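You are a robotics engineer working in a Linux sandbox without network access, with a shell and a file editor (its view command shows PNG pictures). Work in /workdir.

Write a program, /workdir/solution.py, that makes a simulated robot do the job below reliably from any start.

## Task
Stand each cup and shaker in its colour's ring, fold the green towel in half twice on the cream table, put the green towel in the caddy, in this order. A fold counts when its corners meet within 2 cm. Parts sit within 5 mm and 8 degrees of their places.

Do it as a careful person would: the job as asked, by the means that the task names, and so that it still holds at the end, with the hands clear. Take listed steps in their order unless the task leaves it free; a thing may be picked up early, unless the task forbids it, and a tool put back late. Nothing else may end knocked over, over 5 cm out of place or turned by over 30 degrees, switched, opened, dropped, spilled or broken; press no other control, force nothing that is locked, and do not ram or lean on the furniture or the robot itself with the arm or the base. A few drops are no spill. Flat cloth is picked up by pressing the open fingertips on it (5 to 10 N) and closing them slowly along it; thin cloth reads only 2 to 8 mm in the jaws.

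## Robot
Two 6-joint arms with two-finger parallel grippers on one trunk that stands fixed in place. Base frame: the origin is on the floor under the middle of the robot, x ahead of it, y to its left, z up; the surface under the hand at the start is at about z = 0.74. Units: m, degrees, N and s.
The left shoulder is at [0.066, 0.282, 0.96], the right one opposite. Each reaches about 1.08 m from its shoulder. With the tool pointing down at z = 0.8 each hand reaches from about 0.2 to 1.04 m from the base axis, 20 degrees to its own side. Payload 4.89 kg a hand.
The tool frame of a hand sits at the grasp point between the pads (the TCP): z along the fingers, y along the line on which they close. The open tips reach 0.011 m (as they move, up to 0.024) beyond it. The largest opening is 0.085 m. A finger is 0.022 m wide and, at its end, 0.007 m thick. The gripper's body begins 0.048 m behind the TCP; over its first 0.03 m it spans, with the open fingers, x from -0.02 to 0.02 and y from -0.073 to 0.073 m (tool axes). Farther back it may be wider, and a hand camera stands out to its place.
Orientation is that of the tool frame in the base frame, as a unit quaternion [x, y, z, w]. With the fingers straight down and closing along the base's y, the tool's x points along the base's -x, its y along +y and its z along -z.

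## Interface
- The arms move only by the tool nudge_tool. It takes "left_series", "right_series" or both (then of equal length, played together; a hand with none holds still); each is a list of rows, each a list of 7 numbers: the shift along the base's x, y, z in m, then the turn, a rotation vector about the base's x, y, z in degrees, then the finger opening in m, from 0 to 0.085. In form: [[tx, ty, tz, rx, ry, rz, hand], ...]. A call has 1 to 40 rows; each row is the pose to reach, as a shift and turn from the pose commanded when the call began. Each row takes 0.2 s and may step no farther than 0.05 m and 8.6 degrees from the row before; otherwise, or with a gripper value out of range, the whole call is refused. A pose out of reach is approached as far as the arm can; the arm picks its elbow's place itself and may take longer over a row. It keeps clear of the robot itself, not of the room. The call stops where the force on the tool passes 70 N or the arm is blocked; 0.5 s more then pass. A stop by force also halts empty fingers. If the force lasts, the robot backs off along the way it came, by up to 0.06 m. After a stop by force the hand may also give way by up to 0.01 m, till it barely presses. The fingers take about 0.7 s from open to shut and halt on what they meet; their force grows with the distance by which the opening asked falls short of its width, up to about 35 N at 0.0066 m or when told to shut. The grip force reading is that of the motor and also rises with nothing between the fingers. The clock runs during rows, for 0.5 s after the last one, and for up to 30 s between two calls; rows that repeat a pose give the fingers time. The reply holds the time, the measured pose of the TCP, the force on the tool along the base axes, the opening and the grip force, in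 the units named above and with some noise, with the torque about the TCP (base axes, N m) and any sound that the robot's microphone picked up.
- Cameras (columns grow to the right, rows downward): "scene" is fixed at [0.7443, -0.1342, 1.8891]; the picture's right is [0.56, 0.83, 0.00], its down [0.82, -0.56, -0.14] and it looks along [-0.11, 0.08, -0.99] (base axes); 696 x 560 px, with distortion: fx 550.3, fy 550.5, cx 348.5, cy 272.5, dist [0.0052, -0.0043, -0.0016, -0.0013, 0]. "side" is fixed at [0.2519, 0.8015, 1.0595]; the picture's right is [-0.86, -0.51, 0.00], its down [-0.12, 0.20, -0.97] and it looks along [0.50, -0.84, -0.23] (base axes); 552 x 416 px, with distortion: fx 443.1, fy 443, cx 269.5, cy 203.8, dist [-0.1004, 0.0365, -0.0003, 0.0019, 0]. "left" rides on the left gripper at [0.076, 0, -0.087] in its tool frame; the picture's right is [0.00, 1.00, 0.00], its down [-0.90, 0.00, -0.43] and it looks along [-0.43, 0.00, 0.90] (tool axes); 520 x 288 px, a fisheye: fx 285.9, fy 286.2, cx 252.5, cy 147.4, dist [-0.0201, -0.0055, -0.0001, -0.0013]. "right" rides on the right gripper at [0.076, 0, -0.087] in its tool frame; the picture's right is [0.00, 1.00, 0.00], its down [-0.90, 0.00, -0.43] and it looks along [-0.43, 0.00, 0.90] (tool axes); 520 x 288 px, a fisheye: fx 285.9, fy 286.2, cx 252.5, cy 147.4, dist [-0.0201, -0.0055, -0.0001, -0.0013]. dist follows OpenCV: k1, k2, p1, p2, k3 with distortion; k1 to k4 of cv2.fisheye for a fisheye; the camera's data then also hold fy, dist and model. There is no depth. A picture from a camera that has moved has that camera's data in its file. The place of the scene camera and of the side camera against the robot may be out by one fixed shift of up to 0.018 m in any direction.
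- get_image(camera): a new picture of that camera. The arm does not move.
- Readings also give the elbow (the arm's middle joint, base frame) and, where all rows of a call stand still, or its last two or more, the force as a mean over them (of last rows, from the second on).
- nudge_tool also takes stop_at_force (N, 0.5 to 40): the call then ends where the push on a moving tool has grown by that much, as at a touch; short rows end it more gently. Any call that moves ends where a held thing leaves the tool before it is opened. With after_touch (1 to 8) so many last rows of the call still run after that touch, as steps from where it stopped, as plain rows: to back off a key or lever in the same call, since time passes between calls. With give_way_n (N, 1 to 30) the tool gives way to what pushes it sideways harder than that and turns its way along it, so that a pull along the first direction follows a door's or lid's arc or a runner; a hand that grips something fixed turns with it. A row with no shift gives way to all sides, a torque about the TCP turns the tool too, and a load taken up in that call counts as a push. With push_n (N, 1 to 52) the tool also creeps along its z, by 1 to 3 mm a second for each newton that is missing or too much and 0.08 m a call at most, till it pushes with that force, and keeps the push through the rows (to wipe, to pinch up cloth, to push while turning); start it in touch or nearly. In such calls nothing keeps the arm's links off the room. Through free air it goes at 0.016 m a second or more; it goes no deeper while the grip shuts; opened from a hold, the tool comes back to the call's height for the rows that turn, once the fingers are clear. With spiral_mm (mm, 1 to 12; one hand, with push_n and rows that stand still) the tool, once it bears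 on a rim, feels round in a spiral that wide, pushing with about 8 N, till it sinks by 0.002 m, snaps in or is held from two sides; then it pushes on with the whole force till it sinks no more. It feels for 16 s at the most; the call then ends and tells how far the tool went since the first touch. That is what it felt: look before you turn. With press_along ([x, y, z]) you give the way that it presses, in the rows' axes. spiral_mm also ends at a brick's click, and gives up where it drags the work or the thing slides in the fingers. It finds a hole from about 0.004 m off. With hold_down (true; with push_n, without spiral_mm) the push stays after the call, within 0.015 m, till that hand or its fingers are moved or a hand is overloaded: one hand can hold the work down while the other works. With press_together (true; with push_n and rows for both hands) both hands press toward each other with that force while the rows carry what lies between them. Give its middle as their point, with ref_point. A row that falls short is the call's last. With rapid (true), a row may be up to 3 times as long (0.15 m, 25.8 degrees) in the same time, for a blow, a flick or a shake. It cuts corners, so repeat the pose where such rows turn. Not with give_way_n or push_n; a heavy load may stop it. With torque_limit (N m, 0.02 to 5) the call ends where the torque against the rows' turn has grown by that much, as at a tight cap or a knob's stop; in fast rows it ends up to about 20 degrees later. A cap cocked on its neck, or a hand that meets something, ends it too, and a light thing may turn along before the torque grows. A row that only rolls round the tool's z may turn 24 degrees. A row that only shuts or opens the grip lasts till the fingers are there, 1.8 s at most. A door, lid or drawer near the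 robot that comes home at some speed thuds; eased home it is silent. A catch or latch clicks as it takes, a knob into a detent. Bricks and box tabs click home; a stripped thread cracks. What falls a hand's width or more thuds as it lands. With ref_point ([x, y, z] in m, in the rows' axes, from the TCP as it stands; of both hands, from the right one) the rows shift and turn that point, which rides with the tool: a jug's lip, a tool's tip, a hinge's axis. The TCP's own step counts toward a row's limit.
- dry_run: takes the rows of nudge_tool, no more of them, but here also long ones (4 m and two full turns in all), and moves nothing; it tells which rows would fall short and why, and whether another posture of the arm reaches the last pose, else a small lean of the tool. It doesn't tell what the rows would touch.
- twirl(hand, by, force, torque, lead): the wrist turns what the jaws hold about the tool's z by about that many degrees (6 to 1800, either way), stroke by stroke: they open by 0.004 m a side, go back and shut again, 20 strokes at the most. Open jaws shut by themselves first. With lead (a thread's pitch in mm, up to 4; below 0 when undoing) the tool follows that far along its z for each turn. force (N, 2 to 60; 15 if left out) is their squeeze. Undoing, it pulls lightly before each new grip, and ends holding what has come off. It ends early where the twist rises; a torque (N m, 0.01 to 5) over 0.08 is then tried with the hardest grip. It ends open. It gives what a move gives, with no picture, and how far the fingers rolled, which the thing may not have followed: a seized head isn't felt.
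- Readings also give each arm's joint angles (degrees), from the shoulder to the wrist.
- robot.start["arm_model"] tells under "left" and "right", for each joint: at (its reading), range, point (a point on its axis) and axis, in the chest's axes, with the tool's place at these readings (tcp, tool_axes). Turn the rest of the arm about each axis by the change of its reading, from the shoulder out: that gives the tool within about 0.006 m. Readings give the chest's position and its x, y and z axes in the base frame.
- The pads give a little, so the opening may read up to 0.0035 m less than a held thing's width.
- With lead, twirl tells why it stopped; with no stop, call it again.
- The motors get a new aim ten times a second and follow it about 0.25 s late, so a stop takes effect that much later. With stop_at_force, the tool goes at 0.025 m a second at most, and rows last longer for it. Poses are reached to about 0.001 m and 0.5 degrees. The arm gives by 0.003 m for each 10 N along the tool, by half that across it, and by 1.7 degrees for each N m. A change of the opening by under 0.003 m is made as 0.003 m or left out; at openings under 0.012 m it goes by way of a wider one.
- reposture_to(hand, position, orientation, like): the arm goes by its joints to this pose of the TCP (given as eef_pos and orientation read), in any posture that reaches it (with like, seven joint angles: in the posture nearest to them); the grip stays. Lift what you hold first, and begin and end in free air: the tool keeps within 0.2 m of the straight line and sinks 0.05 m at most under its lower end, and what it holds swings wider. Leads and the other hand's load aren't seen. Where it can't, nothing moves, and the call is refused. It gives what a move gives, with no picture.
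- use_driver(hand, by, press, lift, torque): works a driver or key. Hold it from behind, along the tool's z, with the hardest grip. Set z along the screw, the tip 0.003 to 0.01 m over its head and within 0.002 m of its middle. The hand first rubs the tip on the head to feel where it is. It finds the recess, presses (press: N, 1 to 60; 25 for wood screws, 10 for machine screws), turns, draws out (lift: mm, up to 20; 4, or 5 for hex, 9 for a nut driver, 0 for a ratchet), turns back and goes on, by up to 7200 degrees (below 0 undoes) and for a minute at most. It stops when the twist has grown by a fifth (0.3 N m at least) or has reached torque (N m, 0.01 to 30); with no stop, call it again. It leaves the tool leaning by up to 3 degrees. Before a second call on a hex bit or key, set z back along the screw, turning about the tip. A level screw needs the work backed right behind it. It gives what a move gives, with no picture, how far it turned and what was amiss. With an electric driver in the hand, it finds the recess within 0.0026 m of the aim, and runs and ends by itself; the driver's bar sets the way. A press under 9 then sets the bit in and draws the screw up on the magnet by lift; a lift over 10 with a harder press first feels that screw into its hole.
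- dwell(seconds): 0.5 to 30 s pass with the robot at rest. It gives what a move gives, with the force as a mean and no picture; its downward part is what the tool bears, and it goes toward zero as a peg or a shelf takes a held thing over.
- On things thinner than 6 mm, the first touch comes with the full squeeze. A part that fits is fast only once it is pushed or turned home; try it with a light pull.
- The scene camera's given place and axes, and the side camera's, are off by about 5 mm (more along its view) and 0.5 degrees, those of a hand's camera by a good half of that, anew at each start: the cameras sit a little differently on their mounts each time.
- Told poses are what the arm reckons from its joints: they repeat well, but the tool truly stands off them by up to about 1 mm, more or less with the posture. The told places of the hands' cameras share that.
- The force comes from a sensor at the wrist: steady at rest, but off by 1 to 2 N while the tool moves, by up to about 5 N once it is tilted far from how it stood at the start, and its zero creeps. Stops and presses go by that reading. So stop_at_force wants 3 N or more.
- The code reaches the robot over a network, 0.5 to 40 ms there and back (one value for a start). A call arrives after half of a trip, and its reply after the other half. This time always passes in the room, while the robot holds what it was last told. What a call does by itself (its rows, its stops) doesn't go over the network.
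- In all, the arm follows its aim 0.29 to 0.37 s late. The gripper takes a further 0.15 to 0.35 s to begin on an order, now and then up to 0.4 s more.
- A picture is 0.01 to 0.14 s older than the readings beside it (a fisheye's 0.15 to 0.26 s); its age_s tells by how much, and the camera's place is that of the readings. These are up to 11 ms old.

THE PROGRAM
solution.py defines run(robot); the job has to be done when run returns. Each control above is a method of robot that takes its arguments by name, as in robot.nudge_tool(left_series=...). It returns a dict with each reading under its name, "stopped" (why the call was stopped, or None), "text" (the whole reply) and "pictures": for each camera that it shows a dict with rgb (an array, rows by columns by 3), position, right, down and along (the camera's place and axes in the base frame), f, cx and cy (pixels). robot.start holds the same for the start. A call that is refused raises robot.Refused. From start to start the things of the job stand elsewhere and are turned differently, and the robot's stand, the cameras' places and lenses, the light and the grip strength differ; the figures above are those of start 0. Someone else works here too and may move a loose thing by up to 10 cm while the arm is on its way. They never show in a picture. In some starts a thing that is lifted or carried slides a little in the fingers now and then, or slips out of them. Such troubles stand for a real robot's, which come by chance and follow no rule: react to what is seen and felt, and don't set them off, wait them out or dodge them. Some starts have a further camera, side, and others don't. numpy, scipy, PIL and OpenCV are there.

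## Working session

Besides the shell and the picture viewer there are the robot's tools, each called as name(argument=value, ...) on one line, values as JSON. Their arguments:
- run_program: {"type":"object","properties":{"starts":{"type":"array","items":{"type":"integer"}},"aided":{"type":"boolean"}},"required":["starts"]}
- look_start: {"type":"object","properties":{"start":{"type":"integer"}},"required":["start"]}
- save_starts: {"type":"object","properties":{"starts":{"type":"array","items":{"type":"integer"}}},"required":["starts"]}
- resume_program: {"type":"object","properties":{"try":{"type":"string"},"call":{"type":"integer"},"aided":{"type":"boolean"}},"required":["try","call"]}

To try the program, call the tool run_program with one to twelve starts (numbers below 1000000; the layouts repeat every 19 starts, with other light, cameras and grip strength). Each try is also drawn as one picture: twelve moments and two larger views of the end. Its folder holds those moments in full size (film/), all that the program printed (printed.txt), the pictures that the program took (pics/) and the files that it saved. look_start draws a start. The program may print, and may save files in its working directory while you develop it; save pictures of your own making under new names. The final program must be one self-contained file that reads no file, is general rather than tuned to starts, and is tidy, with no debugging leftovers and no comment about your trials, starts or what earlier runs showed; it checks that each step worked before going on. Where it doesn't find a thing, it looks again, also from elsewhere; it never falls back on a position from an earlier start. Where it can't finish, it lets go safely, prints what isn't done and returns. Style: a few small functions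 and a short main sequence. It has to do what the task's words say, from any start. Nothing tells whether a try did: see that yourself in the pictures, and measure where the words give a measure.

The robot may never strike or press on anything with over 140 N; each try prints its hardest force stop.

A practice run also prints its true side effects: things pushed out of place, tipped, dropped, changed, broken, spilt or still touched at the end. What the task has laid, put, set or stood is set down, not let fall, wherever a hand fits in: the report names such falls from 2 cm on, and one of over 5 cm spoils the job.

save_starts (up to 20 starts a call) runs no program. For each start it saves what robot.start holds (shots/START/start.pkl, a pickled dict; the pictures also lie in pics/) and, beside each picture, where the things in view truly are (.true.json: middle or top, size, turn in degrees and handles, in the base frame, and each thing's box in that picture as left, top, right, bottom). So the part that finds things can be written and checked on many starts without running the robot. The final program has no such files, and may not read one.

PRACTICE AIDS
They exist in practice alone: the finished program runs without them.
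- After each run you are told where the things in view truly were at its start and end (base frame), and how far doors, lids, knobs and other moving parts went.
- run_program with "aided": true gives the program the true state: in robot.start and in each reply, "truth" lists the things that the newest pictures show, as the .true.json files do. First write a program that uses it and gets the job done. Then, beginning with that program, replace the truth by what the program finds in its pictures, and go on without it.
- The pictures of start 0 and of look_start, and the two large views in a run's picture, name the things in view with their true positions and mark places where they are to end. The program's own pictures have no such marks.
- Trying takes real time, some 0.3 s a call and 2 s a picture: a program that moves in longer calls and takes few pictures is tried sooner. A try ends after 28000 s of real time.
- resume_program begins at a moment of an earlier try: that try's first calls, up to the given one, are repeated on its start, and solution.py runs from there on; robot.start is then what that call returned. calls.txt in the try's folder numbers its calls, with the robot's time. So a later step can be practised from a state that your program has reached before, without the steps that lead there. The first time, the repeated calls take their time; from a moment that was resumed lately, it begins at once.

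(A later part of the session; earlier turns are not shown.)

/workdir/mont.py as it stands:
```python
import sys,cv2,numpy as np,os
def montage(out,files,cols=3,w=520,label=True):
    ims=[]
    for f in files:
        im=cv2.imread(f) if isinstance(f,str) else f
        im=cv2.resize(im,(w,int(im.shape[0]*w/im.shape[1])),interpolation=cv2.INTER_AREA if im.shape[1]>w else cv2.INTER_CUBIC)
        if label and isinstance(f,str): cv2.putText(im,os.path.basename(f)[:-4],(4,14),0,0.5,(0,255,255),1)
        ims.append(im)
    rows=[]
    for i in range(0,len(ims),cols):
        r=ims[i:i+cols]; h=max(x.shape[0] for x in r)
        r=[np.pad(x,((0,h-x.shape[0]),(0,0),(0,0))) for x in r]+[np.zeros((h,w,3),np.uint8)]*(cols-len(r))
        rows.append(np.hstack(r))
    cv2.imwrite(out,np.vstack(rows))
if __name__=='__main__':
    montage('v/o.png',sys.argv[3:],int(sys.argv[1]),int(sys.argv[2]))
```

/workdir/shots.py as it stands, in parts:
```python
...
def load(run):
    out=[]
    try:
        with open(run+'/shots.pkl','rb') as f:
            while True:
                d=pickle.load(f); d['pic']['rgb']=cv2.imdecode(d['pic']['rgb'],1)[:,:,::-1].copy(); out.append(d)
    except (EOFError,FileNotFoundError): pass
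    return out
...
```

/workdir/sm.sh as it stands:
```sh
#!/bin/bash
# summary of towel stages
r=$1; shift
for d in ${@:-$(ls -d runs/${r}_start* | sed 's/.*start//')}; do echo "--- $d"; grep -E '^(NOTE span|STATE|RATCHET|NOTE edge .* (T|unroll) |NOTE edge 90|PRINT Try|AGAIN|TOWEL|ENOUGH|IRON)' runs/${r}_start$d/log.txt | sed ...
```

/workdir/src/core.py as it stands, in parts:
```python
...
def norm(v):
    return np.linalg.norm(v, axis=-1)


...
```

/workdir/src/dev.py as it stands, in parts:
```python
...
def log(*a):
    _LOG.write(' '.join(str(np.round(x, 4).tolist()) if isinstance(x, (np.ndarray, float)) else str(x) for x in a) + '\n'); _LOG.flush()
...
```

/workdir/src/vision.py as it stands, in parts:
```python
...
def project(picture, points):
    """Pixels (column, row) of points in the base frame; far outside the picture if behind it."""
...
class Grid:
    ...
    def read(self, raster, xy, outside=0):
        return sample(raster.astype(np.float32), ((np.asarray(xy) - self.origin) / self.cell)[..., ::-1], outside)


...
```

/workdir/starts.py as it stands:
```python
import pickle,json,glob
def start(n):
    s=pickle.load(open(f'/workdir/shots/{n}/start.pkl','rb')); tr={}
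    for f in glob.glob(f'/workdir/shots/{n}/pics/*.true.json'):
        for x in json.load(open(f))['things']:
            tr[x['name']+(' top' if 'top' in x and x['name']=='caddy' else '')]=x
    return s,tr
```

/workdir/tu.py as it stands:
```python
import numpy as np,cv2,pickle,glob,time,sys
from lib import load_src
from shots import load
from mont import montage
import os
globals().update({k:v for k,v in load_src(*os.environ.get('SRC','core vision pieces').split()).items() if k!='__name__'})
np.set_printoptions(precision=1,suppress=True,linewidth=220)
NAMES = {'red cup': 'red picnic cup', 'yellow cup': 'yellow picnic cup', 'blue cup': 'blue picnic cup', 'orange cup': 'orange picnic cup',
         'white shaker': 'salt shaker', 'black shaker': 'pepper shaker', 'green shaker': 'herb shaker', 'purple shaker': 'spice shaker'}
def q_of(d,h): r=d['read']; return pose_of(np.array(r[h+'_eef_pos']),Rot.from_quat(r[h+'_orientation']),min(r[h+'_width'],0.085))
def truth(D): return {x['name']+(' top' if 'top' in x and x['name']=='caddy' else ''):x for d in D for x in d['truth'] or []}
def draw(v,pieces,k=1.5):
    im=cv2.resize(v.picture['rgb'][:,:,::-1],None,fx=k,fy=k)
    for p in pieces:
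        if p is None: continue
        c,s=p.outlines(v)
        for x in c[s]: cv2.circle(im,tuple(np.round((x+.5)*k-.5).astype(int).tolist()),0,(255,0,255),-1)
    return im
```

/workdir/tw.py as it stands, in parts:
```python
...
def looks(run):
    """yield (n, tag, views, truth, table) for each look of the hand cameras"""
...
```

```bash
cd /workdir; ./sm.sh 031 | cut -c1-190; for s in 140 146 149; do grep -o 'real=[0-9]*' runs/031_start$s/log.txt | tail -1; done
```

```text
--- 140
span 0.4727 [258 513 370 41] [425 56 296 510]
span 0.2458 [266 497 402 41] [58 433 490 267]
edge 180 T 332 far 279 area 0.87 true [399 442 291 335 505 541] z [0 0 0 10]
STATE 0 T area 0.89 [3 3 17 7] [-54 1 -48 1] true [374 366 328 330 489 502] z [5 2 10 0]
STATE 0 T area 0.85 [4 8 6 4] [-57 2 -88 5] true [368 350 322 337 493 482] z [4 0 0 2]
STATE 0 T area 0.90 [4 6 2 4] [-54 4 -48 1] true [375 369 333 334 499 500] z [1 2 8 0]
STATE 1 T area 1.01 [3 3 3 2] [5 5 2 0] true [4 2 334 337 335 336] z [3 0 0 1]
RATCHET 30 left inset [13 13] off [0 0] first [3.9 5.1] [18 19 18 18] second [4.3 5.1] [18 21 18 19]
STATE 2 T area 1.03 [5 4 5 7] [-2 6 -2 11] true [7 14 14 4 7 17] z [6 2 1 0]
TOWEL folded [7 14 14 4 7 17]
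span 0.4733 [39 429 517 328] [477 258 44 310]
span 0.2921 [38 449 556 330] [288 521 435 61]
edge 180 T 335 far 313 area 0.92 true [438 389 297 336 546 491] z [0 0 0 5]
STATE 0 T area 0.88 [16 4 4 6] [-50 1 -61 2] true [360 353 319 332 499 465] z [0 4 1 25]
STATE 0 T area 0.85 [23 3 3 5] [-65 4 -69 -1] true [349 343 322 336 486 469] z [1 0 0 25]
STATE 0 T area 0.90 [13 0 2 4] [-51 1 -48 4] true [370 361 323 334 502 480] z [0 4 4 24]
STATE 1 T area 1.00 [5 8 10 1] [6 -2 3 -2] true [3 28 328 337 339 326] z [1 0 0 24]
RATCHET 44 left inset [6 9] off [-6 2] first [2.7 3.9] [19 22 21 20] second [3.9 3.9] [24 39 26 36]
ENOUGH
--- 141
span 0.4733 [254 506 388 60] [435 37 283 512]
span 0.2431 [261 507 416 59] [56 435 506 257]
edge 180 T 340 far 258 area 0.83 true [468 450 256 339 549 541] z [0 0 0 0]
STATE 0 T area 0.89 [1 1 2 3] [-52 0 -52 -1] true [373 375 333 337 500 504] z [1 2 1 0]
STATE 1 T area 1.02 [1 11 1 4] [4 4 6 2] true [6 3 335 337 333 339] z [3 0 0 1]
RATCHET 44 left inset [11 8] off [-3 0] first [4.8 3.7] [18 18 18 18] second [6.1 3.7] [20 39 22 36]
STATE 2 T area 1.05 [12 1 4 4] [8 3 0 11] true [7 20 23 7 6 27] z [5 0 0 0]
TOWEL folded [7 20 23 7 6 27]
span 0.2861 [41 46 44 308] [290 302 310 83]
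span 0.4539 [389 38 302 487] [272 487 346 89]
span 0.473 [389 38 280 487] [279 505 394 68]
span 0.2898 [459 36 301 496] [510 304 52 390]
edge 180 T 316 far 314 area 0.88 true [468 355 311 317 498 530] z [0 4 0 0]
ENOUGH
--- 142
span 0.4736 [274 507 376 52] [397 62 291 519]
PRINT Trying again: the towel slipped
span 0.473 [414 57 285 513] [279 511 390 43]
span 0.2825 [456 60 301 525] [522 307 55 415]
edge 180 T 333 far 302 area 0.89 true [466 365 337 303 495 546] z [0 0 1 1]
STATE 0 T area 0.88 [8 5 1 2] [-59 3 -58 3] true [363 370 329 334 487 502] z [14 0 4 5]
STATE 1 T area 0.99 [5 5 4 4] [2 -4 6 -1] true [4 10 337 335 337 334] z [0 1 8 1]
RATCHET 30 left+right inset [6 8] off [0 -1] first [2.4 5.6] [19 21 18 18] second [3.6 5.2] [25 34 18 35]
STATE 2 T area 1.03 [14 6 9 6] [-1 10 -7 12] true [17 9 10 20 11 26] z [0 0 8 3]
TOWEL folded [17 9 10 20 11 26]
span 0.3634 [328 323 26 40] [236 197 369 360]
span 0.3473 [285 180 68 66] [237 174 370 349]
span 0.3297 [284 336 69 67] [236 191 349 336]
ENOUGH
--- 143
span 0.4494 [279 519 430 42] [308 231 47 483]
span 0.4223 [78 409 394 134] [473 247 51 472]
span 0.3945 [79 386 430 133] [447 241 58 424]
span 0.4732 [65 393 511 258] [527 273 60 424]
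span 0.2949 [432 57 312 525] [541 313 58 434]
edge 180 T 330 far 302 area 0.93 true [442 467 333 302 578 529] z [5 2 0 0]
STATE 0 T area 0.88 [6 6 6 4] [-59 4 -55 1] true [363 375 322 330 490 494] z [19 0 6 2]
STATE 1 T area 0.98 [7 4 1 2] [5 -10 2 -4] true [6 9 333 334 337 330] z [0 3 7 0]
RATCHET 44 left+right inset [11 7] off [1 -3] first [2.8 3.7] [19 19 18 18] second [3.1 5.3] [35 36 33 36]
STATE 2 T area 1.08 [21 4 13 1] [12 3 -3 23] true [28 20 14 14 34 15] z [0 0 8 1]
PRINT Trying again: the towel's corners do not meet
span 0.4744 [518 335 46 416] [48 226 487 262]
span 0.2643 [289 515 431 32] [47 441 530 270]
edge 180 T 333 far 267 area 0.90 true [466 467 271 335 563 548] z [0 6 2 2]
ENOUGH
--- 144
span 0.4741 [270 513 382 65] [402 56 284 499]
span 0.2933 [309 541 445 64] [57 433 535 305]
edge 180 T 339 far 314 area 0.89 true [405 408 303 338 524 511] z [0 0 0 0]
STATE 0 T area 0.90 [0 2 3 6] [-50 5 -50 0] true [372 370 329 336 502 495] z [8 2 1 13]
STATE 1 T area 1.02 [3 4 3 7] [4 1 5 5] true [10 14 330 337 335 332] z [9 0 0 12]
RATCHET 30 left inset [6 11] off [3 1] first [3.2 3.6] [18 20 18 20] second [9.7 3.6] [28 32 26 32]
STATE 2 T area 1.08 [17 2 4 4] [0 4 3 24] true [28 14 20 30 11 42] z [11 1 1 0]
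PRINT Trying again: the towel's corners do not meet
span 0.3243 [36 40 322 336] [320 331 212 147]
span 0.3445 [139 55 303 395] [329 376 209 153]
span 0.4733 [413 56 293 505] [263 505 208 44]
span 0.2734 [55 432 492 306] [288 511 388 44]
edge 180 T 337 far 295 area 0.83 true [446 387 301 339 522 527] z [0 0 2 16]
STATE 0 T area 0.86 [2 5 0 2] [-49 1 -78 -1] true [372 336 333 334 474 498] z [0 1 4 10]
STATE 0 T area 0.86 [1 1 8 3] [-73 -2 -65 3] true [346 365 330 335 476 497] z [2 0 1 6]
ENOUGH
--- 145
span 0.4709 [272 509 410 42] [400 39 265 505]
span 0.2626 [268 513 425 41] [49 433 512 303]
edge 180 T 315 far 303 area 0.86 true [443 411 312 316 531 528] z [2 0 0 0]
STATE 0 T area 0.77 [11 3 9 2] [-58 -33 -75 -32] true [374 340 259 324 457 461] z [0 2 0 1]
STATE 0 T area 0.76 [1 5 13 13] [-73 -31 -63 -37] true [327 361 260 250 423 433] z [4 0 2 5]
STATE 0 T area 0.86 [6 5 33 10] [-49 -18 -52 8] true [383 357 332 285 462 498] z [3 1 22 0]
STATE 0 T area 0.86 [3 5 14 2] [-54 5 -84 -2] true [337 376 332 321 485 481] z [2 0 0 2]
PRINT Trying again: the towel does not come to lie flat
PRINT Trying again: the towel slipped
span 0.3603 [167 358 395 63] [384 238 73 386]
span 0.3641 [168 400 406 64] [318 187 44 396]
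ENOUGH
--- 146
span 0.4736 [425 61 288 518] [263 506 383 49]
span 0.284 [443 61 301 536] [527 302 55 430]
edge 180 T 340 far 310 area 0.91 true [461 406 338 311 523 557] z [0 0 0 0]
STATE 0 T area 0.88 [2 1 1 2] [-58 1 -59 1] true [372 375 336 332 500 502] z [3 2 1 2]
STATE 1 T area 1.00 [3 8 3 2] [6 -2 6 -5] true [4 5 338 335 337 335] z [0 3 4 0]
RATCHET 30 left+right inset [8 10] off [-1 -1] first [2.7 3.6] [17 21 16 21] second [4.4 2.4] [22 36 16 37]
STATE 2 T area 1.02 [15 8 15 8] [0 6 -10 14] true [10 15 21 16 10 29] z [1 0 5 1]
TOWEL folded [10 15 21 16 10 29]
span 0.3346 [146 141 330 342] [325 331 38 42]
span 0.3137 [151 138 348 279] [369 309 54 287]
span 0.4744 [33 402 517 269] [507 276 58 398]
span 0.2504 [31 422 513 255] [272 495 415 61]
edge 180 T 338 far 288 area 0.88 true [459 424 264 336 553 509] z [23 0 0 0]
ENOUGH
--- 147
span 0.4727 [263 516 393 81] [403 51 296 465]
span 0.234 [253 483 410 72] [57 435 479 260]
edge 180 T 288 far 264 area 0.75 true [463 407 257 236 505 493] z [0 0 0 0]
edge -90.0 unroll 454 far 264 area 0.75 true [463 407 257 236 505 493] z [0 0 0 0]
edge 90 turn_over 328 far 414 area 0.89 true [434 455 236 332 538 512] z [0 0 0 1]
STATE 0 T area 0.85 [0 2 3 11] [-65 4 -72 -2] true [323 375 323 336 456 501] z [3 0 0 2]
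STATE 0 T area 0.90 [1 1 1 2] [-47 0 -51 3] true [374 375 333 334 503 500] z [0 2 2 0]
STATE 1 T area 1.02 [7 7 1 0] [9 1 6 3] true [4 5 334 336 335 334] z [2 0 0 1]
RATCHET 44 left+right inset [13 9] off [1 1] first [4.7 3.9] [18 17 18 17] second [4.3 4.7] [37 33 36 34]
STATE 2 T area 1.04 [6 6 9 6] [1 8 4 8] true [10 5 9 3 10 8] z [6 4 2 0]
TOWEL folded [10 5 9 3 10 8]
span 0.3623 [37 38 318 323] [362 376 220 201]
span 0.3596 [19 284 452 291] [378 306 228 208]
span 0.4736 [18 425 530 297] [492 257 68 302]
ENOUGH
--- 148
span 0.4736 [423 58 288 485] [260 511 377 68]
span 0.2849 [440 58 296 531] [534 305 45 433]
edge 180 T 332 far 300 area 0.91 true [426 402 336 301 516 528] z [2 0 0 0]
STATE 0 T area 0.88 [4 1 8 11] [-60 4 -57 1] true [364 372 331 325 496 490] z [10 18 0 2]
STATE 0 T area 0.88 [6 6 3 4] [-44 7 -71 -1] true [372 350 337 329 481 500] z [0 13 2 0]
STATE 0 T area 0.88 [2 5 4 7] [-55 6 -59 2] true [365 373 328 332 494 497] z [13 12 0 2]
STATE 1 T area 0.98 [5 4 1 3] [-1 -4 0 -4] true [14 5 335 333 336 333] z [0 13 4 0]
RATCHET 30 left inset [8 10] off [3 1] first [4.3 4.1] [20 18 19 18] second [4.8 4.1] [38 32 36 33]
STATE 2 T area 1.00 [10 4 8 5] [0 2 -7 7] true [11 5 11 8 14 5] z [1 0 7 3]
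TOWEL folded [11 5 11 8 14 5]
span 0.3552 [248 182 363 356] [330 326 47 52]
span 0.3386 [243 153 351 366] [274 190 41 61]
span 0.313 [235 56 325 344] [285 266 53 64]
ENOUGH
--- 149
span 0.4736 [274 511 369 55] [414 55 295 515]
span 0.2692 [283 517 418 60] [50 433 525 314]
edge 180 T 336 far 310 area 0.91 true [454 447 312 338 551 560] z [0 0 0 0]
STATE 0 T area 0.89 [5 2 16 3] [-52 1 -52 1] true [372 373 331 336 496 504] z [0 2 6 0]
STATE 0 T area 0.81 [2 2 3 1] [-77 7 -111 -3] true [317 333 332 337 460 472] z [1 0 0 1]
STATE 0 T area 0.86 [1 2 3 3] [-67 3 -71 3] true [337 344 335 336 478 478] z [0 2 2 0]
STATE 0 T area 0.85 [3 2 16 0] [-59 9 -87 -6] true [336 367 331 321 487 472] z [0 0 0 2]
PRINT Trying again: the towel does not come to lie flat
span 0.4715 [303 502 368 29] [329 50 295 485]
span 0.2853 [299 484 398 29] [30 361 478 297]
edge 180 T 337 far 314 area 0.81 true [335 363 311 323 476 467] z [3 0 0 2]
STATE 0 T area 0.86 [9 19 2 3] [-57 -1 -74 0] true [351 337 308 322 484 447] z [0 1 9 0]
STATE 0 T area 0.86 [6 1 1 4] [-69 -1 -67 7] true [371 358 311 338 503 472] z [2 0 0 1]
STATE 0 T area 0.90 [17 20 1 6] [-48 6 -49 2] true [369 353 315 330 500 468] z [0 2 8 0]
STATE 0 T area 0.87 [5 1 1 3] [-67 2 -64 6] true [373 360 314 338 507 473] z [2 0 0 1]
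STATE 1 T area 0.99 [7 6 2 5] [4 -3 7 -4] true [12 25 319 334 339 313] z [0 2 0 0]
RATCHET 44 left inset [5 4] off [-3 10] first [3.2 2.3] [26 20 25 18] second [4.3 2.3] [38 37 38 34]
ENOUGH
--- 150
span 0.4729 [254 515 395 61] [430 54 278 506]
span 0.2815 [301 537 447 61] [56 431 531 302]
edge 180 T 335 far 296 area 0.90 true [442 462 284 338 547 549] z [0 0 0 2]
STATE 0 T area 0.90 [7 2 7 2] [-49 3 -53 2] true [372 374 332 335 498 503] z [0 2 4 0]
STATE 1 T area 1.02 [2 4 3 6] [5 2 5 3] true [6 2 333 337 332 339] z [2 0 0 2]
RATCHET 30 left+right inset [11 10] off [-4 0] first [4.8 4.8] [18 20 18 18] second [4.0 4.4] [33 26 33 25]
STATE 2 T area 1.04 [17 8 4 4] [9 7 -6 9] true [25 5 22 1 25 6] z [4 4 3 1]
TOWEL folded [25 5 22 1 25 6]
span 0.3562 [52 50 320 334] [359 367 213 201]
span 0.3532 [48 238 440 287] [400 359 226 195]
span 0.4736 [48 394 516 276] [520 275 49 383]
span 0.272 [46 420 528 288] [308 510 434 56]
edge 180 T 329 far 319 area 0.92 true [460 433 301 332 573 519] z [11 18 0 0]
STATE 0 T area 0.89 [8 1 4 4] [-53 4 -49 0] true [372 364 324 331 503 483] z [0 9 4 10]
STATE 1 T area 0.98 [7 6 3 3] [9 -10 3 -6] true [9 19 327 336 341 322] z [1 0 0 12]
RATCHET 44 left+right inset [6 4] off [-8 1] first [2.3 3.2] [17 21 17 19] second [4.4 4.0] [35 40 35 35]
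ENOUGH
--- 151
span 0.4734 [38 432 446 270] [511 199 36 429]
span 0.2781 [39 387 497 290] [301 391 427 52]
edge 180 T 252 far 286 area 0.72 true [437 457 284 191 535 469] z [11 2 0 3]
edge -90.0 unroll 450 far 286 area 0.72 true [437 457 284 191 535 469] z [11 2 0 3]
edge 90 turn_over 329 far 467 area 0.91 true [473 391 308 321 531 534] z [6 0 0 3]
STATE 0 T area 0.84 [6 4 7 1] [-60 6 -99 1] true [368 312 313 333 498 436] z [1 0 0 1]
STATE 0 T area 0.86 [2 3 4 3] [-57 6 -67 -8] true [363 359 333 327 492 486] z [1 2 1 0]
STATE 1 T area 1.02 [4 11 3 6] [10 4 5 1] true [14 7 335 329 341 323] z [5 0 0 0]
RATCHET 44 left+right inset [8 9] off [-5 4] first [2.4 2.0] [16 21 8 8] second [4.1 2.7] [32 38 13 16]
STATE 2 T area 1.09 [30 3 21 7] [-4 8 4 40] true [21 55 4 36 56 20] z [5 0 0 6]
PRINT Trying again: the towel's corners do not meet
span 0.4736 [506 317 37 417] [33 333 480 121]
span 0.3025 [495 306 31 370] [378 101 300 358]
edge 180 T 226 far 298 area 0.60 true [297 386 144 286 486 287] z [7 0 22 2]
edge -90.0 unroll 374 far 298 area 0.60 true [297 386 144 286 486 287] z [7 0 22 2]
edge 90 turn_over 320 far 386 area 0.78 true [287 343 324 258 470 377] z [2 0 0 1]
STATE 0 T area 0.87 [3 7 7 17] [-49 8 -70 -3] true [344 373 331 306 500 457] z [2 2 9 2]
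ENOUGH
real=2633
real=2581
real=2515
```

```bash
cd /workdir && for s in 140 141 142 143 144 146 147 148 149 150 151; do echo "--- $s"; grep -E '^(RATCHET|NOTE hang|NOTE laid|STATE 2)' runs/031_start$s/log.txt | sed 's/, / /g' | awk '/^RATCHET/{p=3;print;next} p>0{print;p--}' | cut -c1-170; done; cat tw.py; cat shots.py
```

```text
--- 140
RATCHET 30 left inset [13 13] off [0 0] first [3.9 5.1] [18 19 18 18] second [4.3 5.1] [18 21 18 19]
NOTE hang [[-44 122 -150] [-37 117 -163] [-36 117 -165] [-26 117 -161]]
NOTE laid [[-167 122 7] [-171 120 2] [-168 119 1] [-154 120 0]] [60.0 0.0] [60.0 -0.0]
STATE 2 T area 1.03 [5 4 5 7] [-2 6 -2 11] true [7 14 14 4 7 17] z [6 2 1 0]
RATCHET 44 left inset [6 9] off [-6 2] first [2.7 3.9] [19 22 21 20] second [3.9 3.9] [24 39 26 36]
NOTE hang [[-31 125 -146] [-39 122 -147] [-51 98 -178] [-71 91 -137]]
NOTE laid [[-143 126 2] [-151 123 2] [-188 100 0] [-151 111 24]] [60.0 0.0] [60.0 0.0]
--- 141
RATCHET 44 left inset [11 8] off [-3 0] first [4.8 3.7] [18 18 18 18] second [6.1 3.7] [20 39 22 36]
NOTE hang [[-67 118 -143] [-49 121 -154] [-48 123 -152] [-22 124 -146]]
NOTE laid [[-166 120 4] [-170 120 0] [-163 122 0] [-145 127 0]] [60.0 -0.0] [60.0 0.0]
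STATE 2 T area 1.05 [12 1 4 4] [8 3 0 11] true [7 20 23 7 6 27] z [5 0 0 0]
--- 142
RATCHET 30 left+right inset [6 8] off [0 -1] first [2.4 5.6] [19 21 18 18] second [3.6 5.2] [25 34 18 35]
NOTE hang [[-10 116 -151] [-7 115 -147] [-65 110 -139] [-50 113 -148]]
NOTE laid [[-169 115 0] [-152 117 0] [-166 107 7] [-174 106 4]] [60.0 0.0] [60.0 0.0]
STATE 2 T area 1.03 [14 6 9 6] [-1 10 -7 12] true [17 9 10 20 11 26] z [0 0 8 3]
--- 143
RATCHET 44 left+right inset [11 7] off [1 -3] first [2.8 3.7] [19 19 18 18] second [3.1 5.3] [35 36 33 36]
NOTE hang [[-17 94 -163] [-16 105 -146] [-65 117 -122] [-27 106 -141]]
NOTE laid [[-167 98 1] [-142 108 0] [-145 119 8] [-159 107 1]] [60.0 0.0] [60.0 0.0]
STATE 2 T area 1.08 [21 4 13 1] [12 3 -3 23] true [28 20 14 14 34 15] z [0 0 8 1]
--- 144
RATCHET 30 left inset [6 11] off [3 1] first [3.2 3.6] [18 20 18 20] second [9.7 3.6] [28 32 26 32]
NOTE hang [[-78 114 -135] [-39 108 -167] [-40 120 -150] [-3 117 -140]]
NOTE laid [[-161 119 11] [-184 106 1] [-157 121 1] [-144 120 0]] [60.0 0.0] [60.0 0.0]
STATE 2 T area 1.08 [17 2 4 4] [0 4 3 24] true [28 14 20 30 11 42] z [11 1 1 0]
--- 146
RATCHET 30 left+right inset [8 10] off [-1 -1] first [2.7 3.6] [17 21 16 21] second [4.4 2.4] [22 36 16 37]
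NOTE hang [[-46 126 -146] [-29 123 -146] [-71 106 -136] [-49 110 -157]]
NOTE laid [[-153 125 1] [-142 124 0] [-155 116 5] [-169 113 1]] [41.0 5.0] [60.0 0.0]
STATE 2 T area 1.02 [15 8 15 8] [0 6 -10 14] true [10 15 21 16 10 29] z [1 0 5 1]
--- 147
RATCHET 44 left+right inset [13 9] off [1 1] first [4.7 3.9] [18 17 18 17] second [4.3 4.7] [37 33 36 34]
NOTE hang [[-44 121 -134] [-33 115 -147] [-30 115 -149] [-28 116 -148]]
NOTE laid [[-146 123 5] [-154 117 4] [-153 116 2] [-148 117 0]] [60.0 0.0] [60.0 0.0]
STATE 2 T area 1.04 [6 6 9 6] [1 8 4 8] true [10 5 9 3 10 8] z [6 4 2 0]
--- 148
RATCHET 30 left inset [8 10] off [3 1] first [4.3 4.1] [20 18 19 18] second [4.8 4.1] [38 32 36 33]
NOTE hang [[-29 116 -152] [-18 115 -146] [-72 118 -127] [-47 122 -139]]
NOTE laid [[-160 117 1] [-150 121 0] [-149 124 7] [-152 124 3]] [60.0 0.0] [60.0 0.0]
STATE 2 T area 1.00 [10 4 8 5] [0 2 -7 7] true [11 5 11 8 14 5] z [1 0 7 3]
--- 149
RATCHET 44 left inset [5 4] off [-3 10] first [3.2 2.3] [26 20 25 18] second [4.3 2.3] [38 37 38 34]
NOTE hang [[-44 124 -142] [-43 112 -131] [-32 119 -148] [-40 101 -135]]
NOTE laid [[-156 127 4] [-150 116 7] [-144 126 2] [-135 105 5]] [60.0 -0.0] [60.0 0.0]
--- 150
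RATCHET 30 left+right inset [11 10] off [-4 0] first [4.8 4.8] [18 20 18 18] second [4.0 4.4] [33 26 33 25]
NOTE hang [[-52 118 -132] [-41 104 -156] [-41 101 -166] [-33 101 -164]]
NOTE laid [[-142 121 4] [-163 110 4] [-163 109 2] [-158 107 0]] [60.0 0.0] [60.0 0.0]
STATE 2 T area 1.04 [17 8 4 4] [9 7 -6 9] true [25 5 22 1 25 6] z [4 4 3 1]
RATCHET 44 left+right inset [6 4] off [-8 1] first [2.3 3.2] [17 21 17 19] second [4.4 4.0] [35 40 35 35]
NOTE hang [[-4 111 -147] [-11 100 -147] [-66 101 -141] [-70 104 -116]]
NOTE laid [[-140 115 1] [-150 106 2] [-155 109 4] [-136 109 15]] [60.0 0.0] [60.0 -0.0]
--- 151
RATCHET 44 left+right inset [8 9] off [-5 4] first [2.4 2.0] [16 21 8 8] second [4.1 2.7] [32 38 13 16]
NOTE hang [[-28 110 -148] [-31 103 -157] [-32 88 -171] [-48 117 -123]]
NOTE laid [[-132 119 5] [-149 110 0] [-182 94 0] [-135 120 6]] [60.0 0.0] [60.0 0.0]
STATE 2 T area 1.09 [30 3 21 7] [-4 8 4 40] true [21 55 4 36 56 20] z [5 0 0 6]
import os; os.environ.setdefault('SRC','core vision pieces move room cloth')
from tu import *
from starts import start
def looks(run):
    """yield (n, tag, views, truth, table) for each look of the hand cameras"""
    import re
    D=load(run); n=int(run.split('start')[1]); 
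    if os.path.exists(run+'/room.pkl'): T,W,M=pickle.load(open(run+'/room.pkl','rb'))
    else:
        s,t=start(n); P=s['pictures']; T=find_table(P['scene']); W=table_colours(P,T)
        M={h:find_mount([P[h]],[pose_of(np.array(s[h+'_eef_pos']),Rot.from_quat(s[h+'_orientation']),0.085)]) for h in HANDS}
        pickle.dump((T,W,M),open(run+'/room.pkl','wb'))
    groups=[]
    for d in D:
        if groups and groups[-1][-1]['n']==d['n']-1: groups[-1].append(d)
        else: groups.append([d])
    for g in groups:
        def views(g=g): return [View(mounted(d['pic'],q_of(d,d['cam']),M[d['cam']]) if d['cam'] in HANDS else d['pic'],W[d['cam']],[q_of(d,h) for h in HANDS]) for d in g]
        yield g[-1]['n'],g[0]['tag'],[d['cam'] for d in g],views,truth(g),T
def ortho(V,c,half=(0.25,0.3),cell=0.001):
    G=Grid(c,half,cell); best=np.full(G.xy.shape[:2],9.); im=np.zeros(G.xy.shape[:2]+(3,),np.uint8)
    for v in V:
        d=norm(G.xy-v.picture['position'][:2])+5*(G.view(v.picture,v.clear,0.742)<0.99)
        im[d<best]=G.view(v.picture,v.picture['rgb'],0.742)[d<best][:,::-1]; best=np.minimum(d,best)
    return G,im
def px(G,xy): return tuple(np.round((np.asarray(xy)[:2]-G.origin)/G.cell)[::-1].astype(int).tolist())
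def show(im,text):
    im=im[::-1,::-1].copy(); cv2.putText(im,text,(4,20),0,0.65,(255,0,0),2); return im
if __name__=='__main__':
    ims=[]
    for r in sys.argv[4:]:
      for run in sorted(glob.glob('runs/'+r)):
        for n,tag,cams,views,tr,T in looks(run):
            if eval(sys.argv[3],dict(n=n,tag=tag,cams=cams,s=int(run.split('start')[1]))):
                t=tr.get('green towel'); V=views()
                try: c=Outline(V,T).centre
                except Mishap: continue
                G,im=ortho(V,c,float(os.environ.get('HALF',0.27)))
                for k,p in enumerate(t['own_corners'] if t else []): cv2.circle(im,px(G,p),4,[(0,0,255),(0,255,255),(255,0,0),(255,0,255)][k],2)
                ims.append(show(im,f"{run.split('start')[1]}#{n} {tag.split('/')[-2] if '/' in tag else tag}"))
    montage('v/o.png',ims,int(sys.argv[1]),int(sys.argv[2])); print(len(ims))
import pickle,sys,cv2,glob,numpy as np
from mont import montage
def load(run):
    out=[]
    try:
        with open(run+'/shots.pkl','rb') as f:
            while True:
                d=pickle.load(f); d['pic']['rgb']=cv2.imdecode(d['pic']['rgb'],1)[:,:,::-1].copy(); out.append(d)
    except (EOFError,FileNotFoundError): pass
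    return out
def bgr(d,extra=''):
    im=d['pic']['rgb'][:,:,::-1].copy()
    cv2.putText(im,f"{extra}#{d['n']} {d['tag']}",(4,22),0,0.7,(0,255,255),2); return im
if __name__=='__main__':
    cols,w=int(sys.argv[1]),int(sys.argv[2]); cond=sys.argv[3]
    ims=[]
    for r in sys.argv[4:]:
        for run in sorted(glob.glob('runs/'+r)):
            for d in load(run):
                if eval(cond,dict(n=d['n'],cam=d['cam'],tag=d['tag'])): ims.append(bgr(d,run.split('start')[1]))
    montage('v/o.png',ims,cols,w); print(len(ims))
```

```bash
cd /workdir && cat > pp.py <<'E'
import sys,glob,cv2,numpy as np
from shots import load
from mont import montage
ims=[]
for run in sorted(glob.glob('runs/'+sys.argv[1])):
    L=open(run+'/log.txt').read().split('\n'); D={d['n']:d for d in load(run)}
    for i,l in enumerate(L):
        if l.startswith('RATCHET'):
            ns=[int(x.split()[0][1:]) for x in L[max(0,i-30):i] if ' pic left' in x][-2:]
            for n in ns:
                im=D[n]['pic']['rgb'][70:250,140:380,::-1]; im=cv2.resize(im,None,fx=1.6,fy=1.6,interpolation=cv2.INTER_CUBIC)
                cv2.putText(im,'%s#%d w%.1f'%(run.split('start')[1],n,1e3*D[n]['read']['left_width']),(4,20),0,0.7,(0,255,255),2); ims.append(im)
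montage('v/o.png',ims,4,384)
E
python3 pp.py '031_*'
```

```text
(no output)
```

View /workdir/v/o.png

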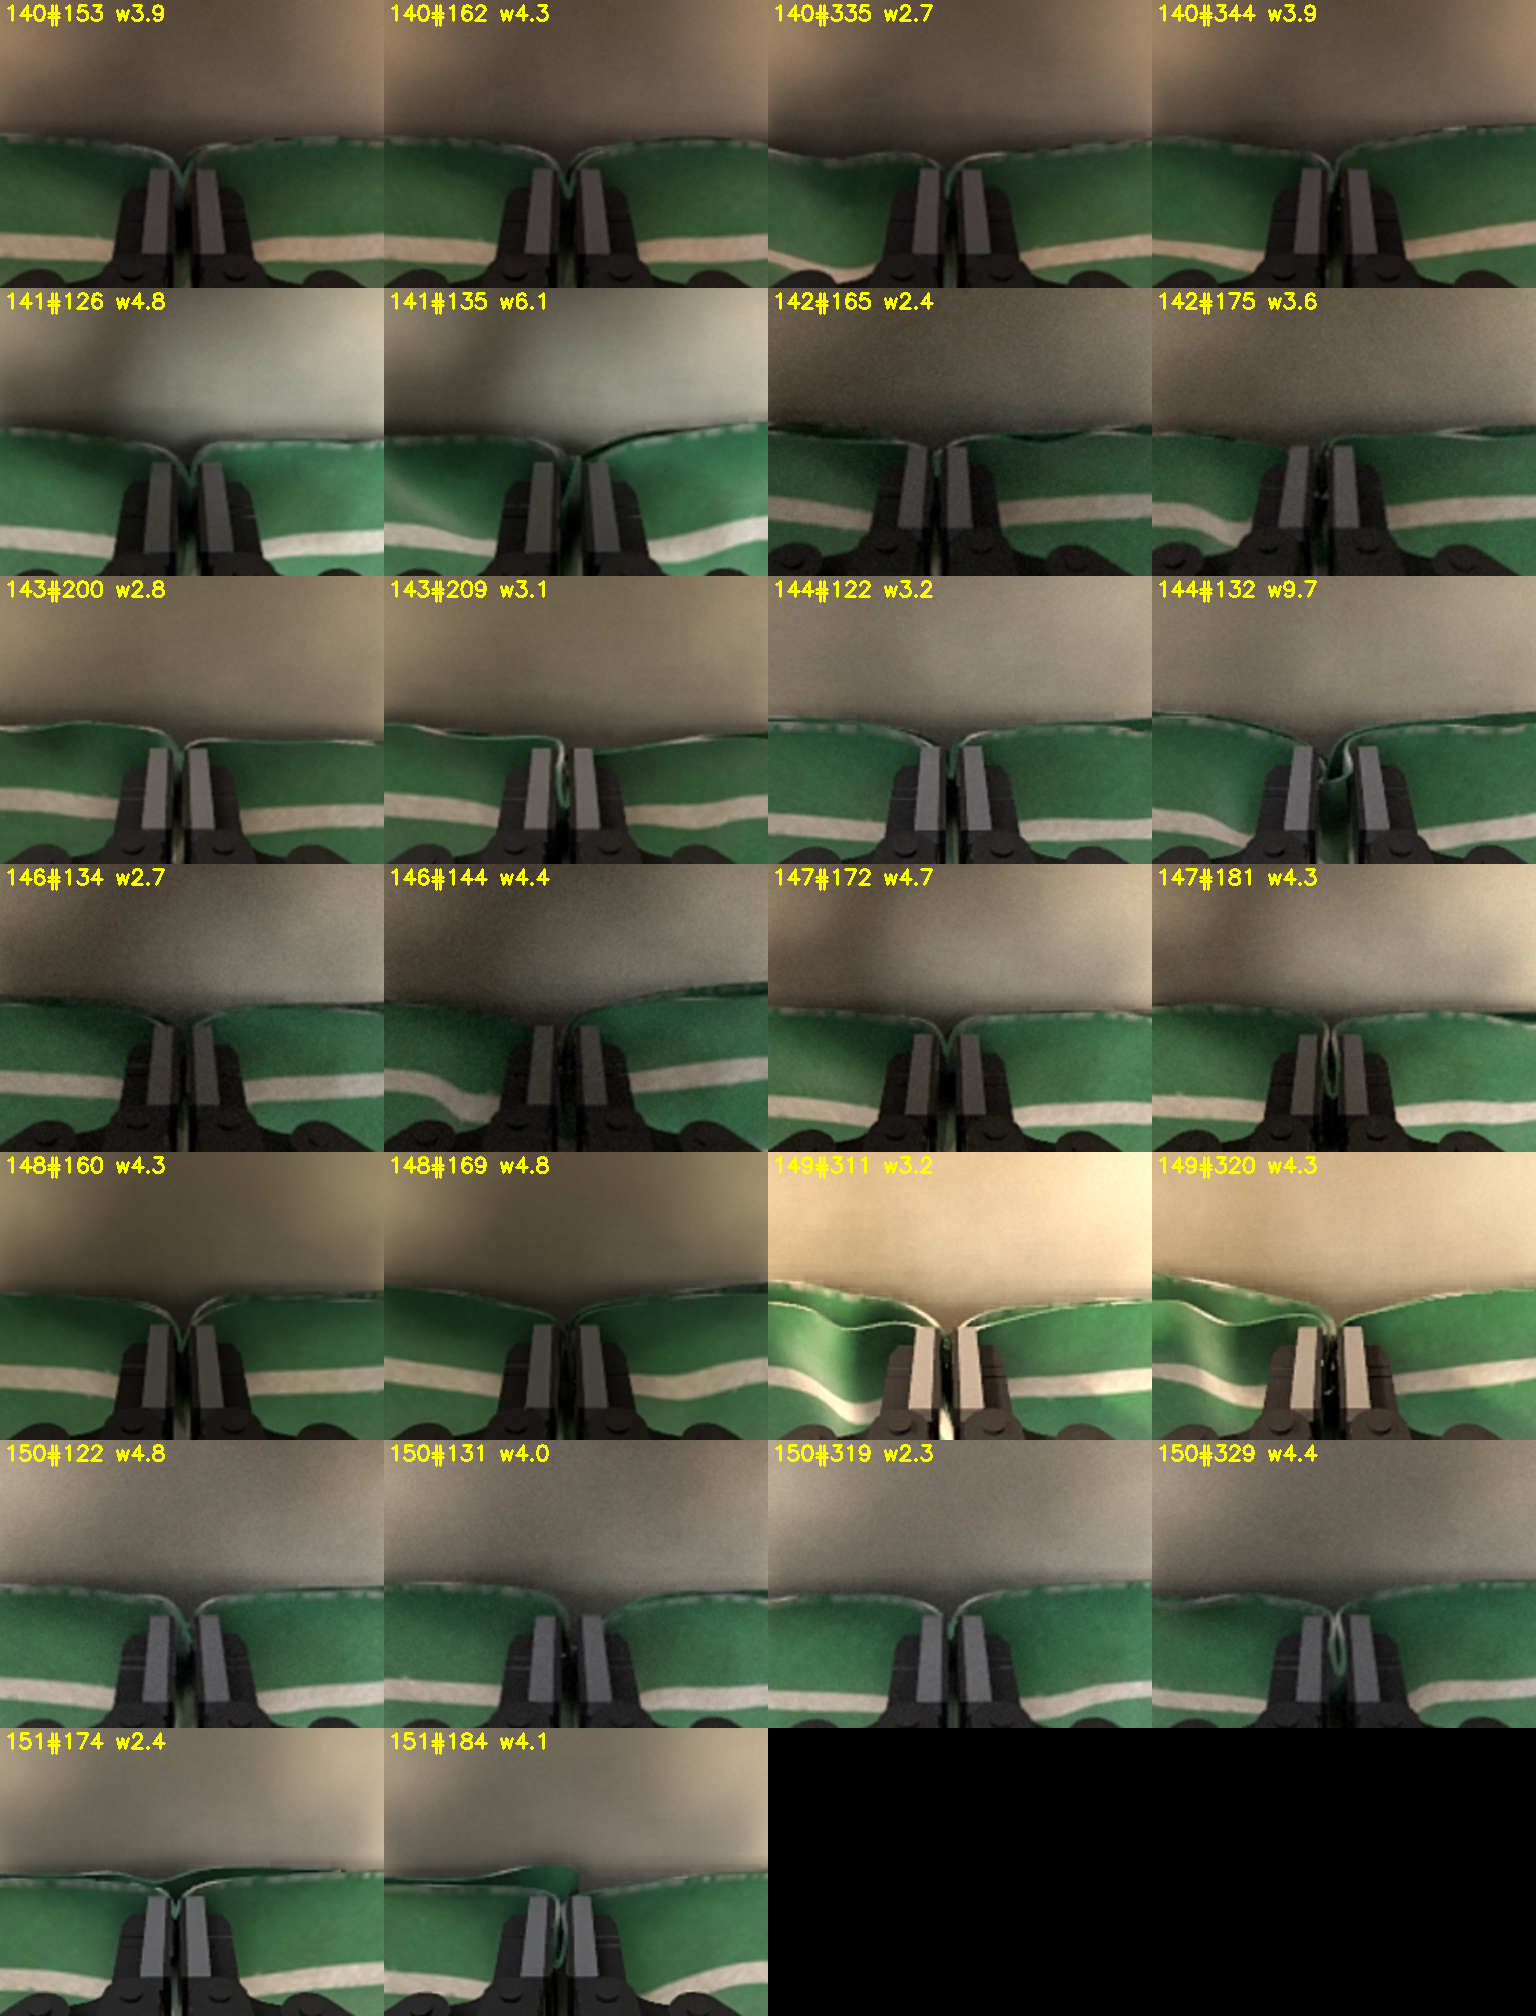

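```bash
cd /workdir && HALF=0.27 python3 tw.py 4 480 "s in (140,149) and 'lay_flat' in tag and len(cams)==2" '031_*'
```

```text
18
```

View /workdir/v/o.png

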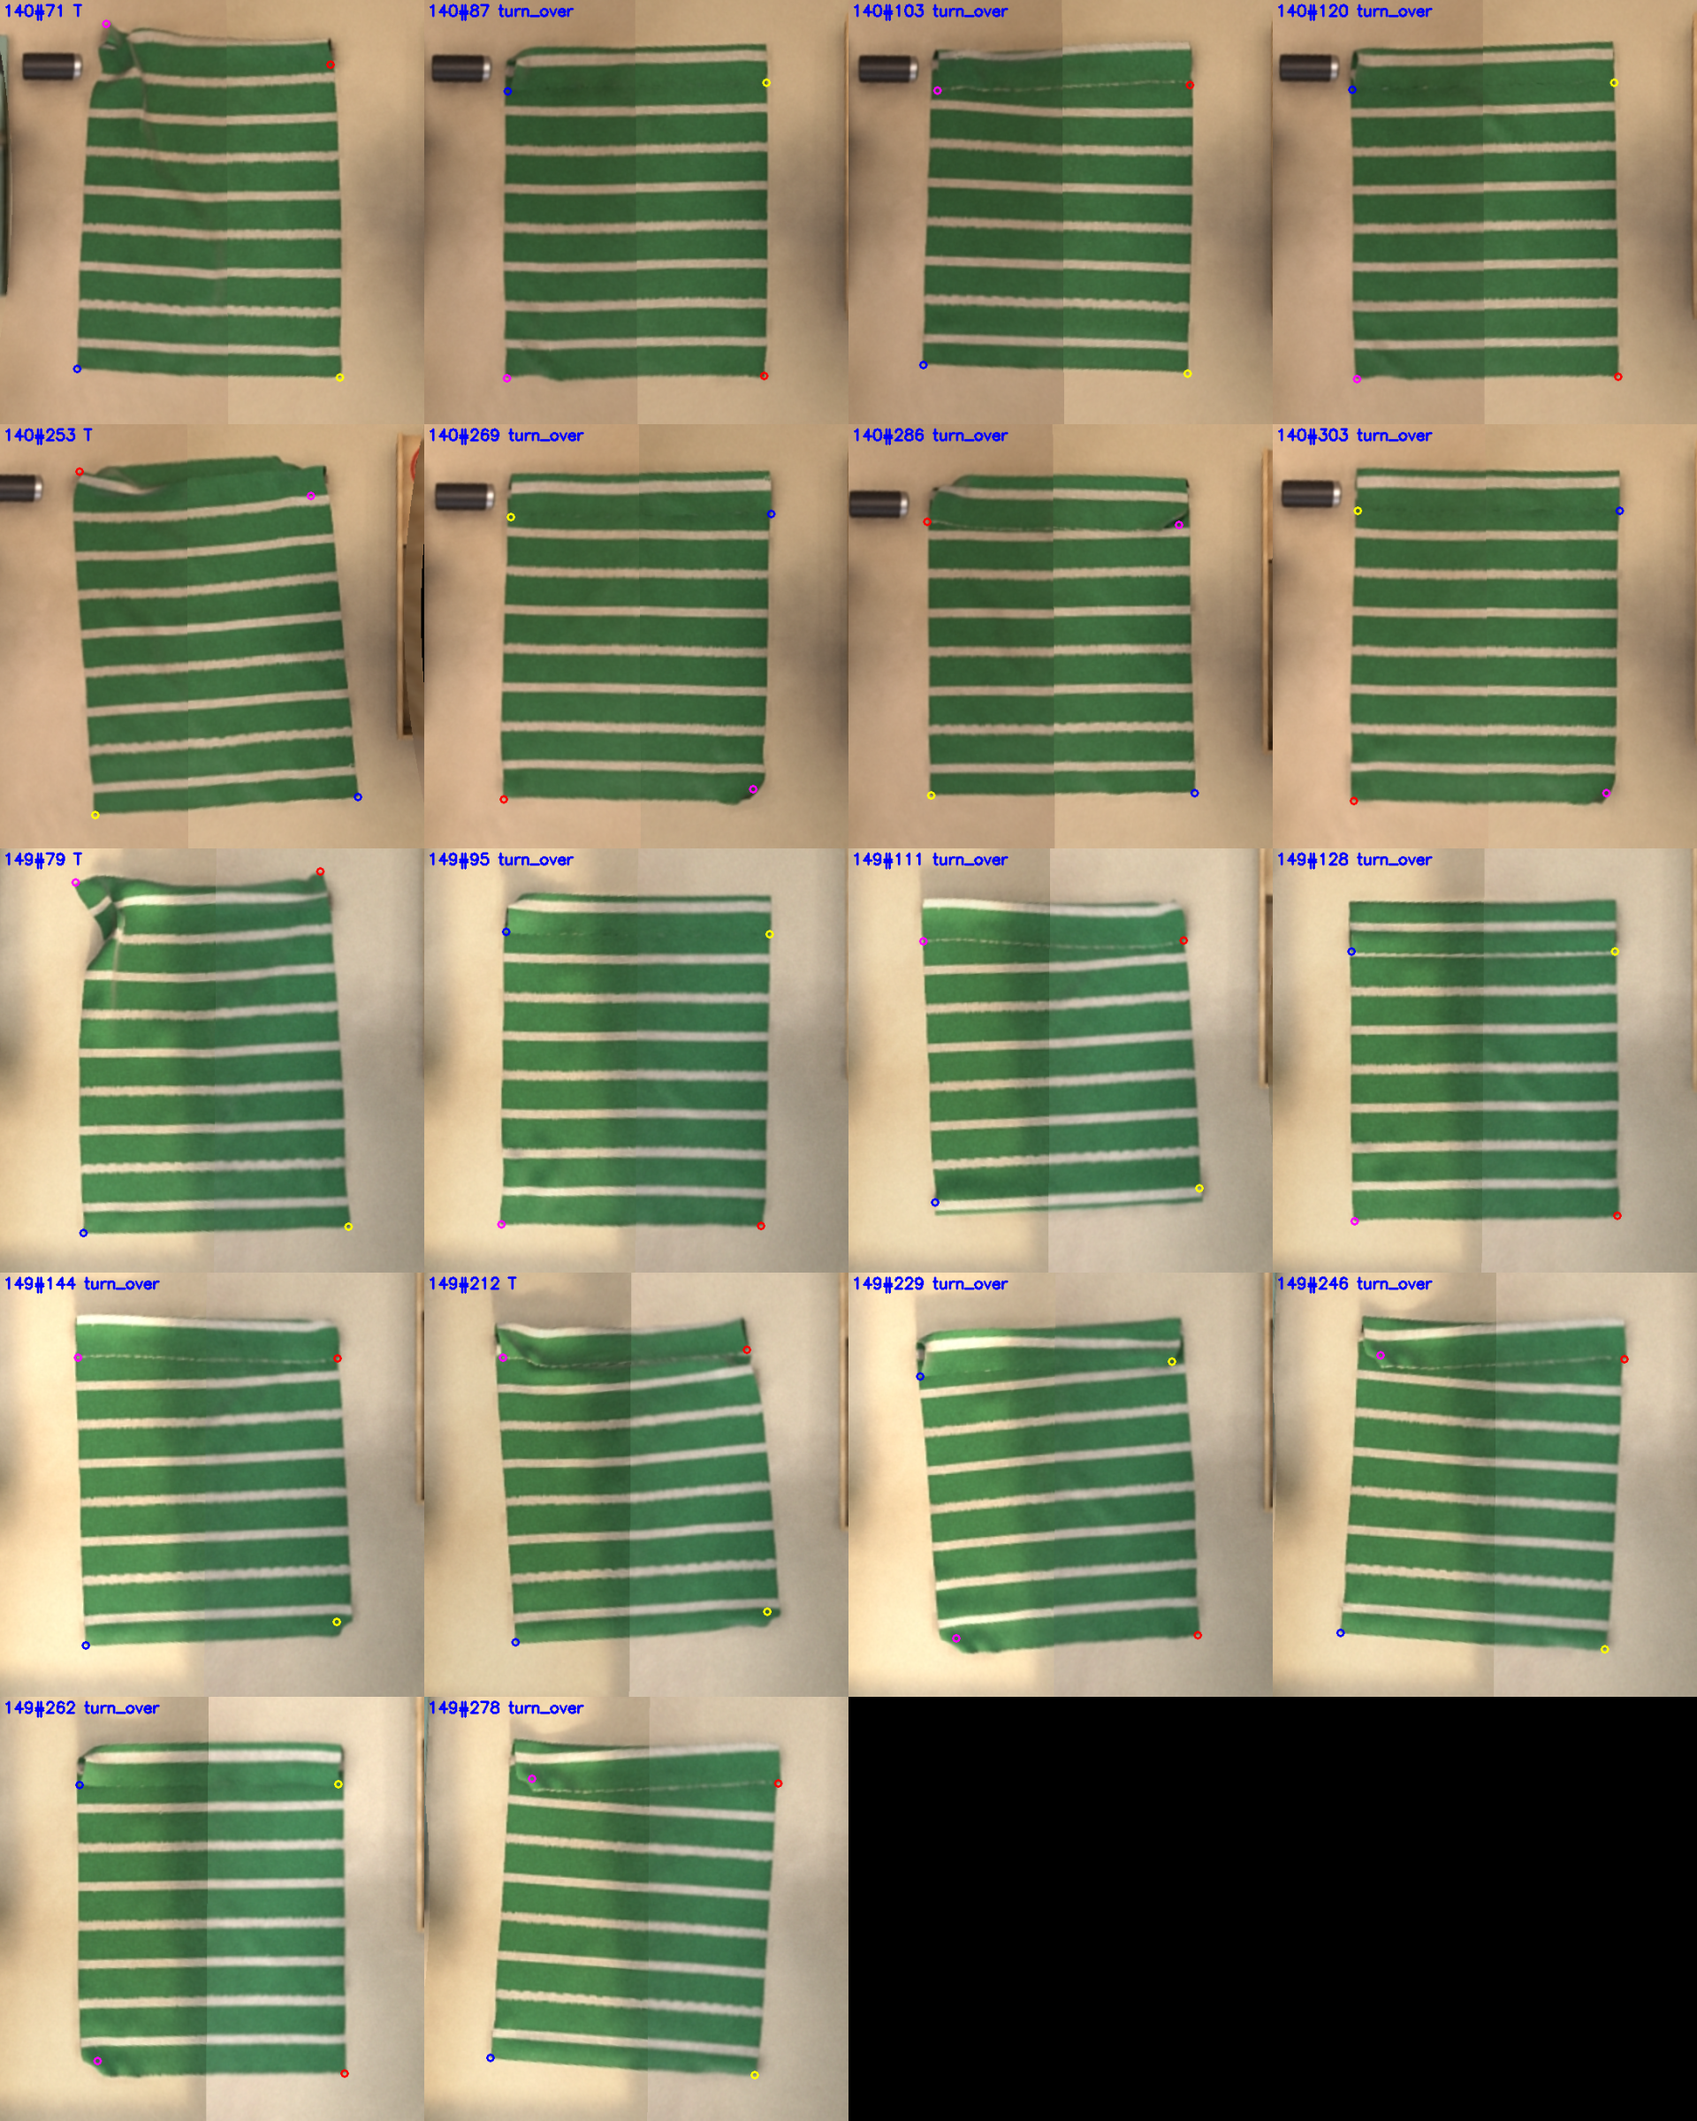

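```bash
cd /workdir && cat > zc.py <<'E'
import sys,glob
from tw import *
ims=[]
for spec in sys.argv[2:]:
    r,k,*ns=spec.split(':'); run=glob.glob('runs/'+r)[0]
    for n,tag,cams,views,tr,T in looks(run):
        if str(n) in ns:
            p=np.array(tr['green towel']['own_corners'][int(k)]); V=views()
            v=min(V,key=lambda v:norm(v.picture['position']-p)); uv=project(v.picture,p[None])[0] if 'project' in globals() else None
            u0,v0=np.round(uv[:2]).astype(int); im=np.pad(v.picture['rgb'][:,:,::-1],((40,40),(40,40),(0,0)))[v0:v0+80,u0:u0+80]
            im=cv2.resize(im,None,fx=5,fy=5,interpolation=cv2.INTER_CUBIC); cv2.circle(im,(200,200),4,(0,0,255),1)
            cv2.putText(im,'%s#%d c%s z%d'%(run.split('start')[1],n,k,1e3*(p[2]-0.741)),(4,20),0,0.7,(255,0,0),2); ims.append(im)
montage('v/o.png',ims,int(sys.argv[1]),400)
E
grep -n "^def \|^class " src/vision.py; python3 zc.py 4 '031_start140:3:71:87:103:120:253:269:286:303' '031_start149:1:95:111:128:144:212:229:246:262' '031_start149:3:212:229:246:262'
```

```text
5:def project(picture, points):
27:def sample(image, pixels, outside=0):
37:class Grid:
53:def log_colour(rgb):
59:def ramp(x, zero, one):
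63:def table_colours(pictures, table):
87:class View:
144:def finger_blocks(q):
153:def normals_of(curves):
158:def edge_strength(view, pixels, normals, soft=False):
163:def align(outlines, views, spread, reaches, strength=edge_strength):
203:def mounted(picture, q, mount):
209:def find_mount(pictures, poses):
230:def find_table(picture):
```

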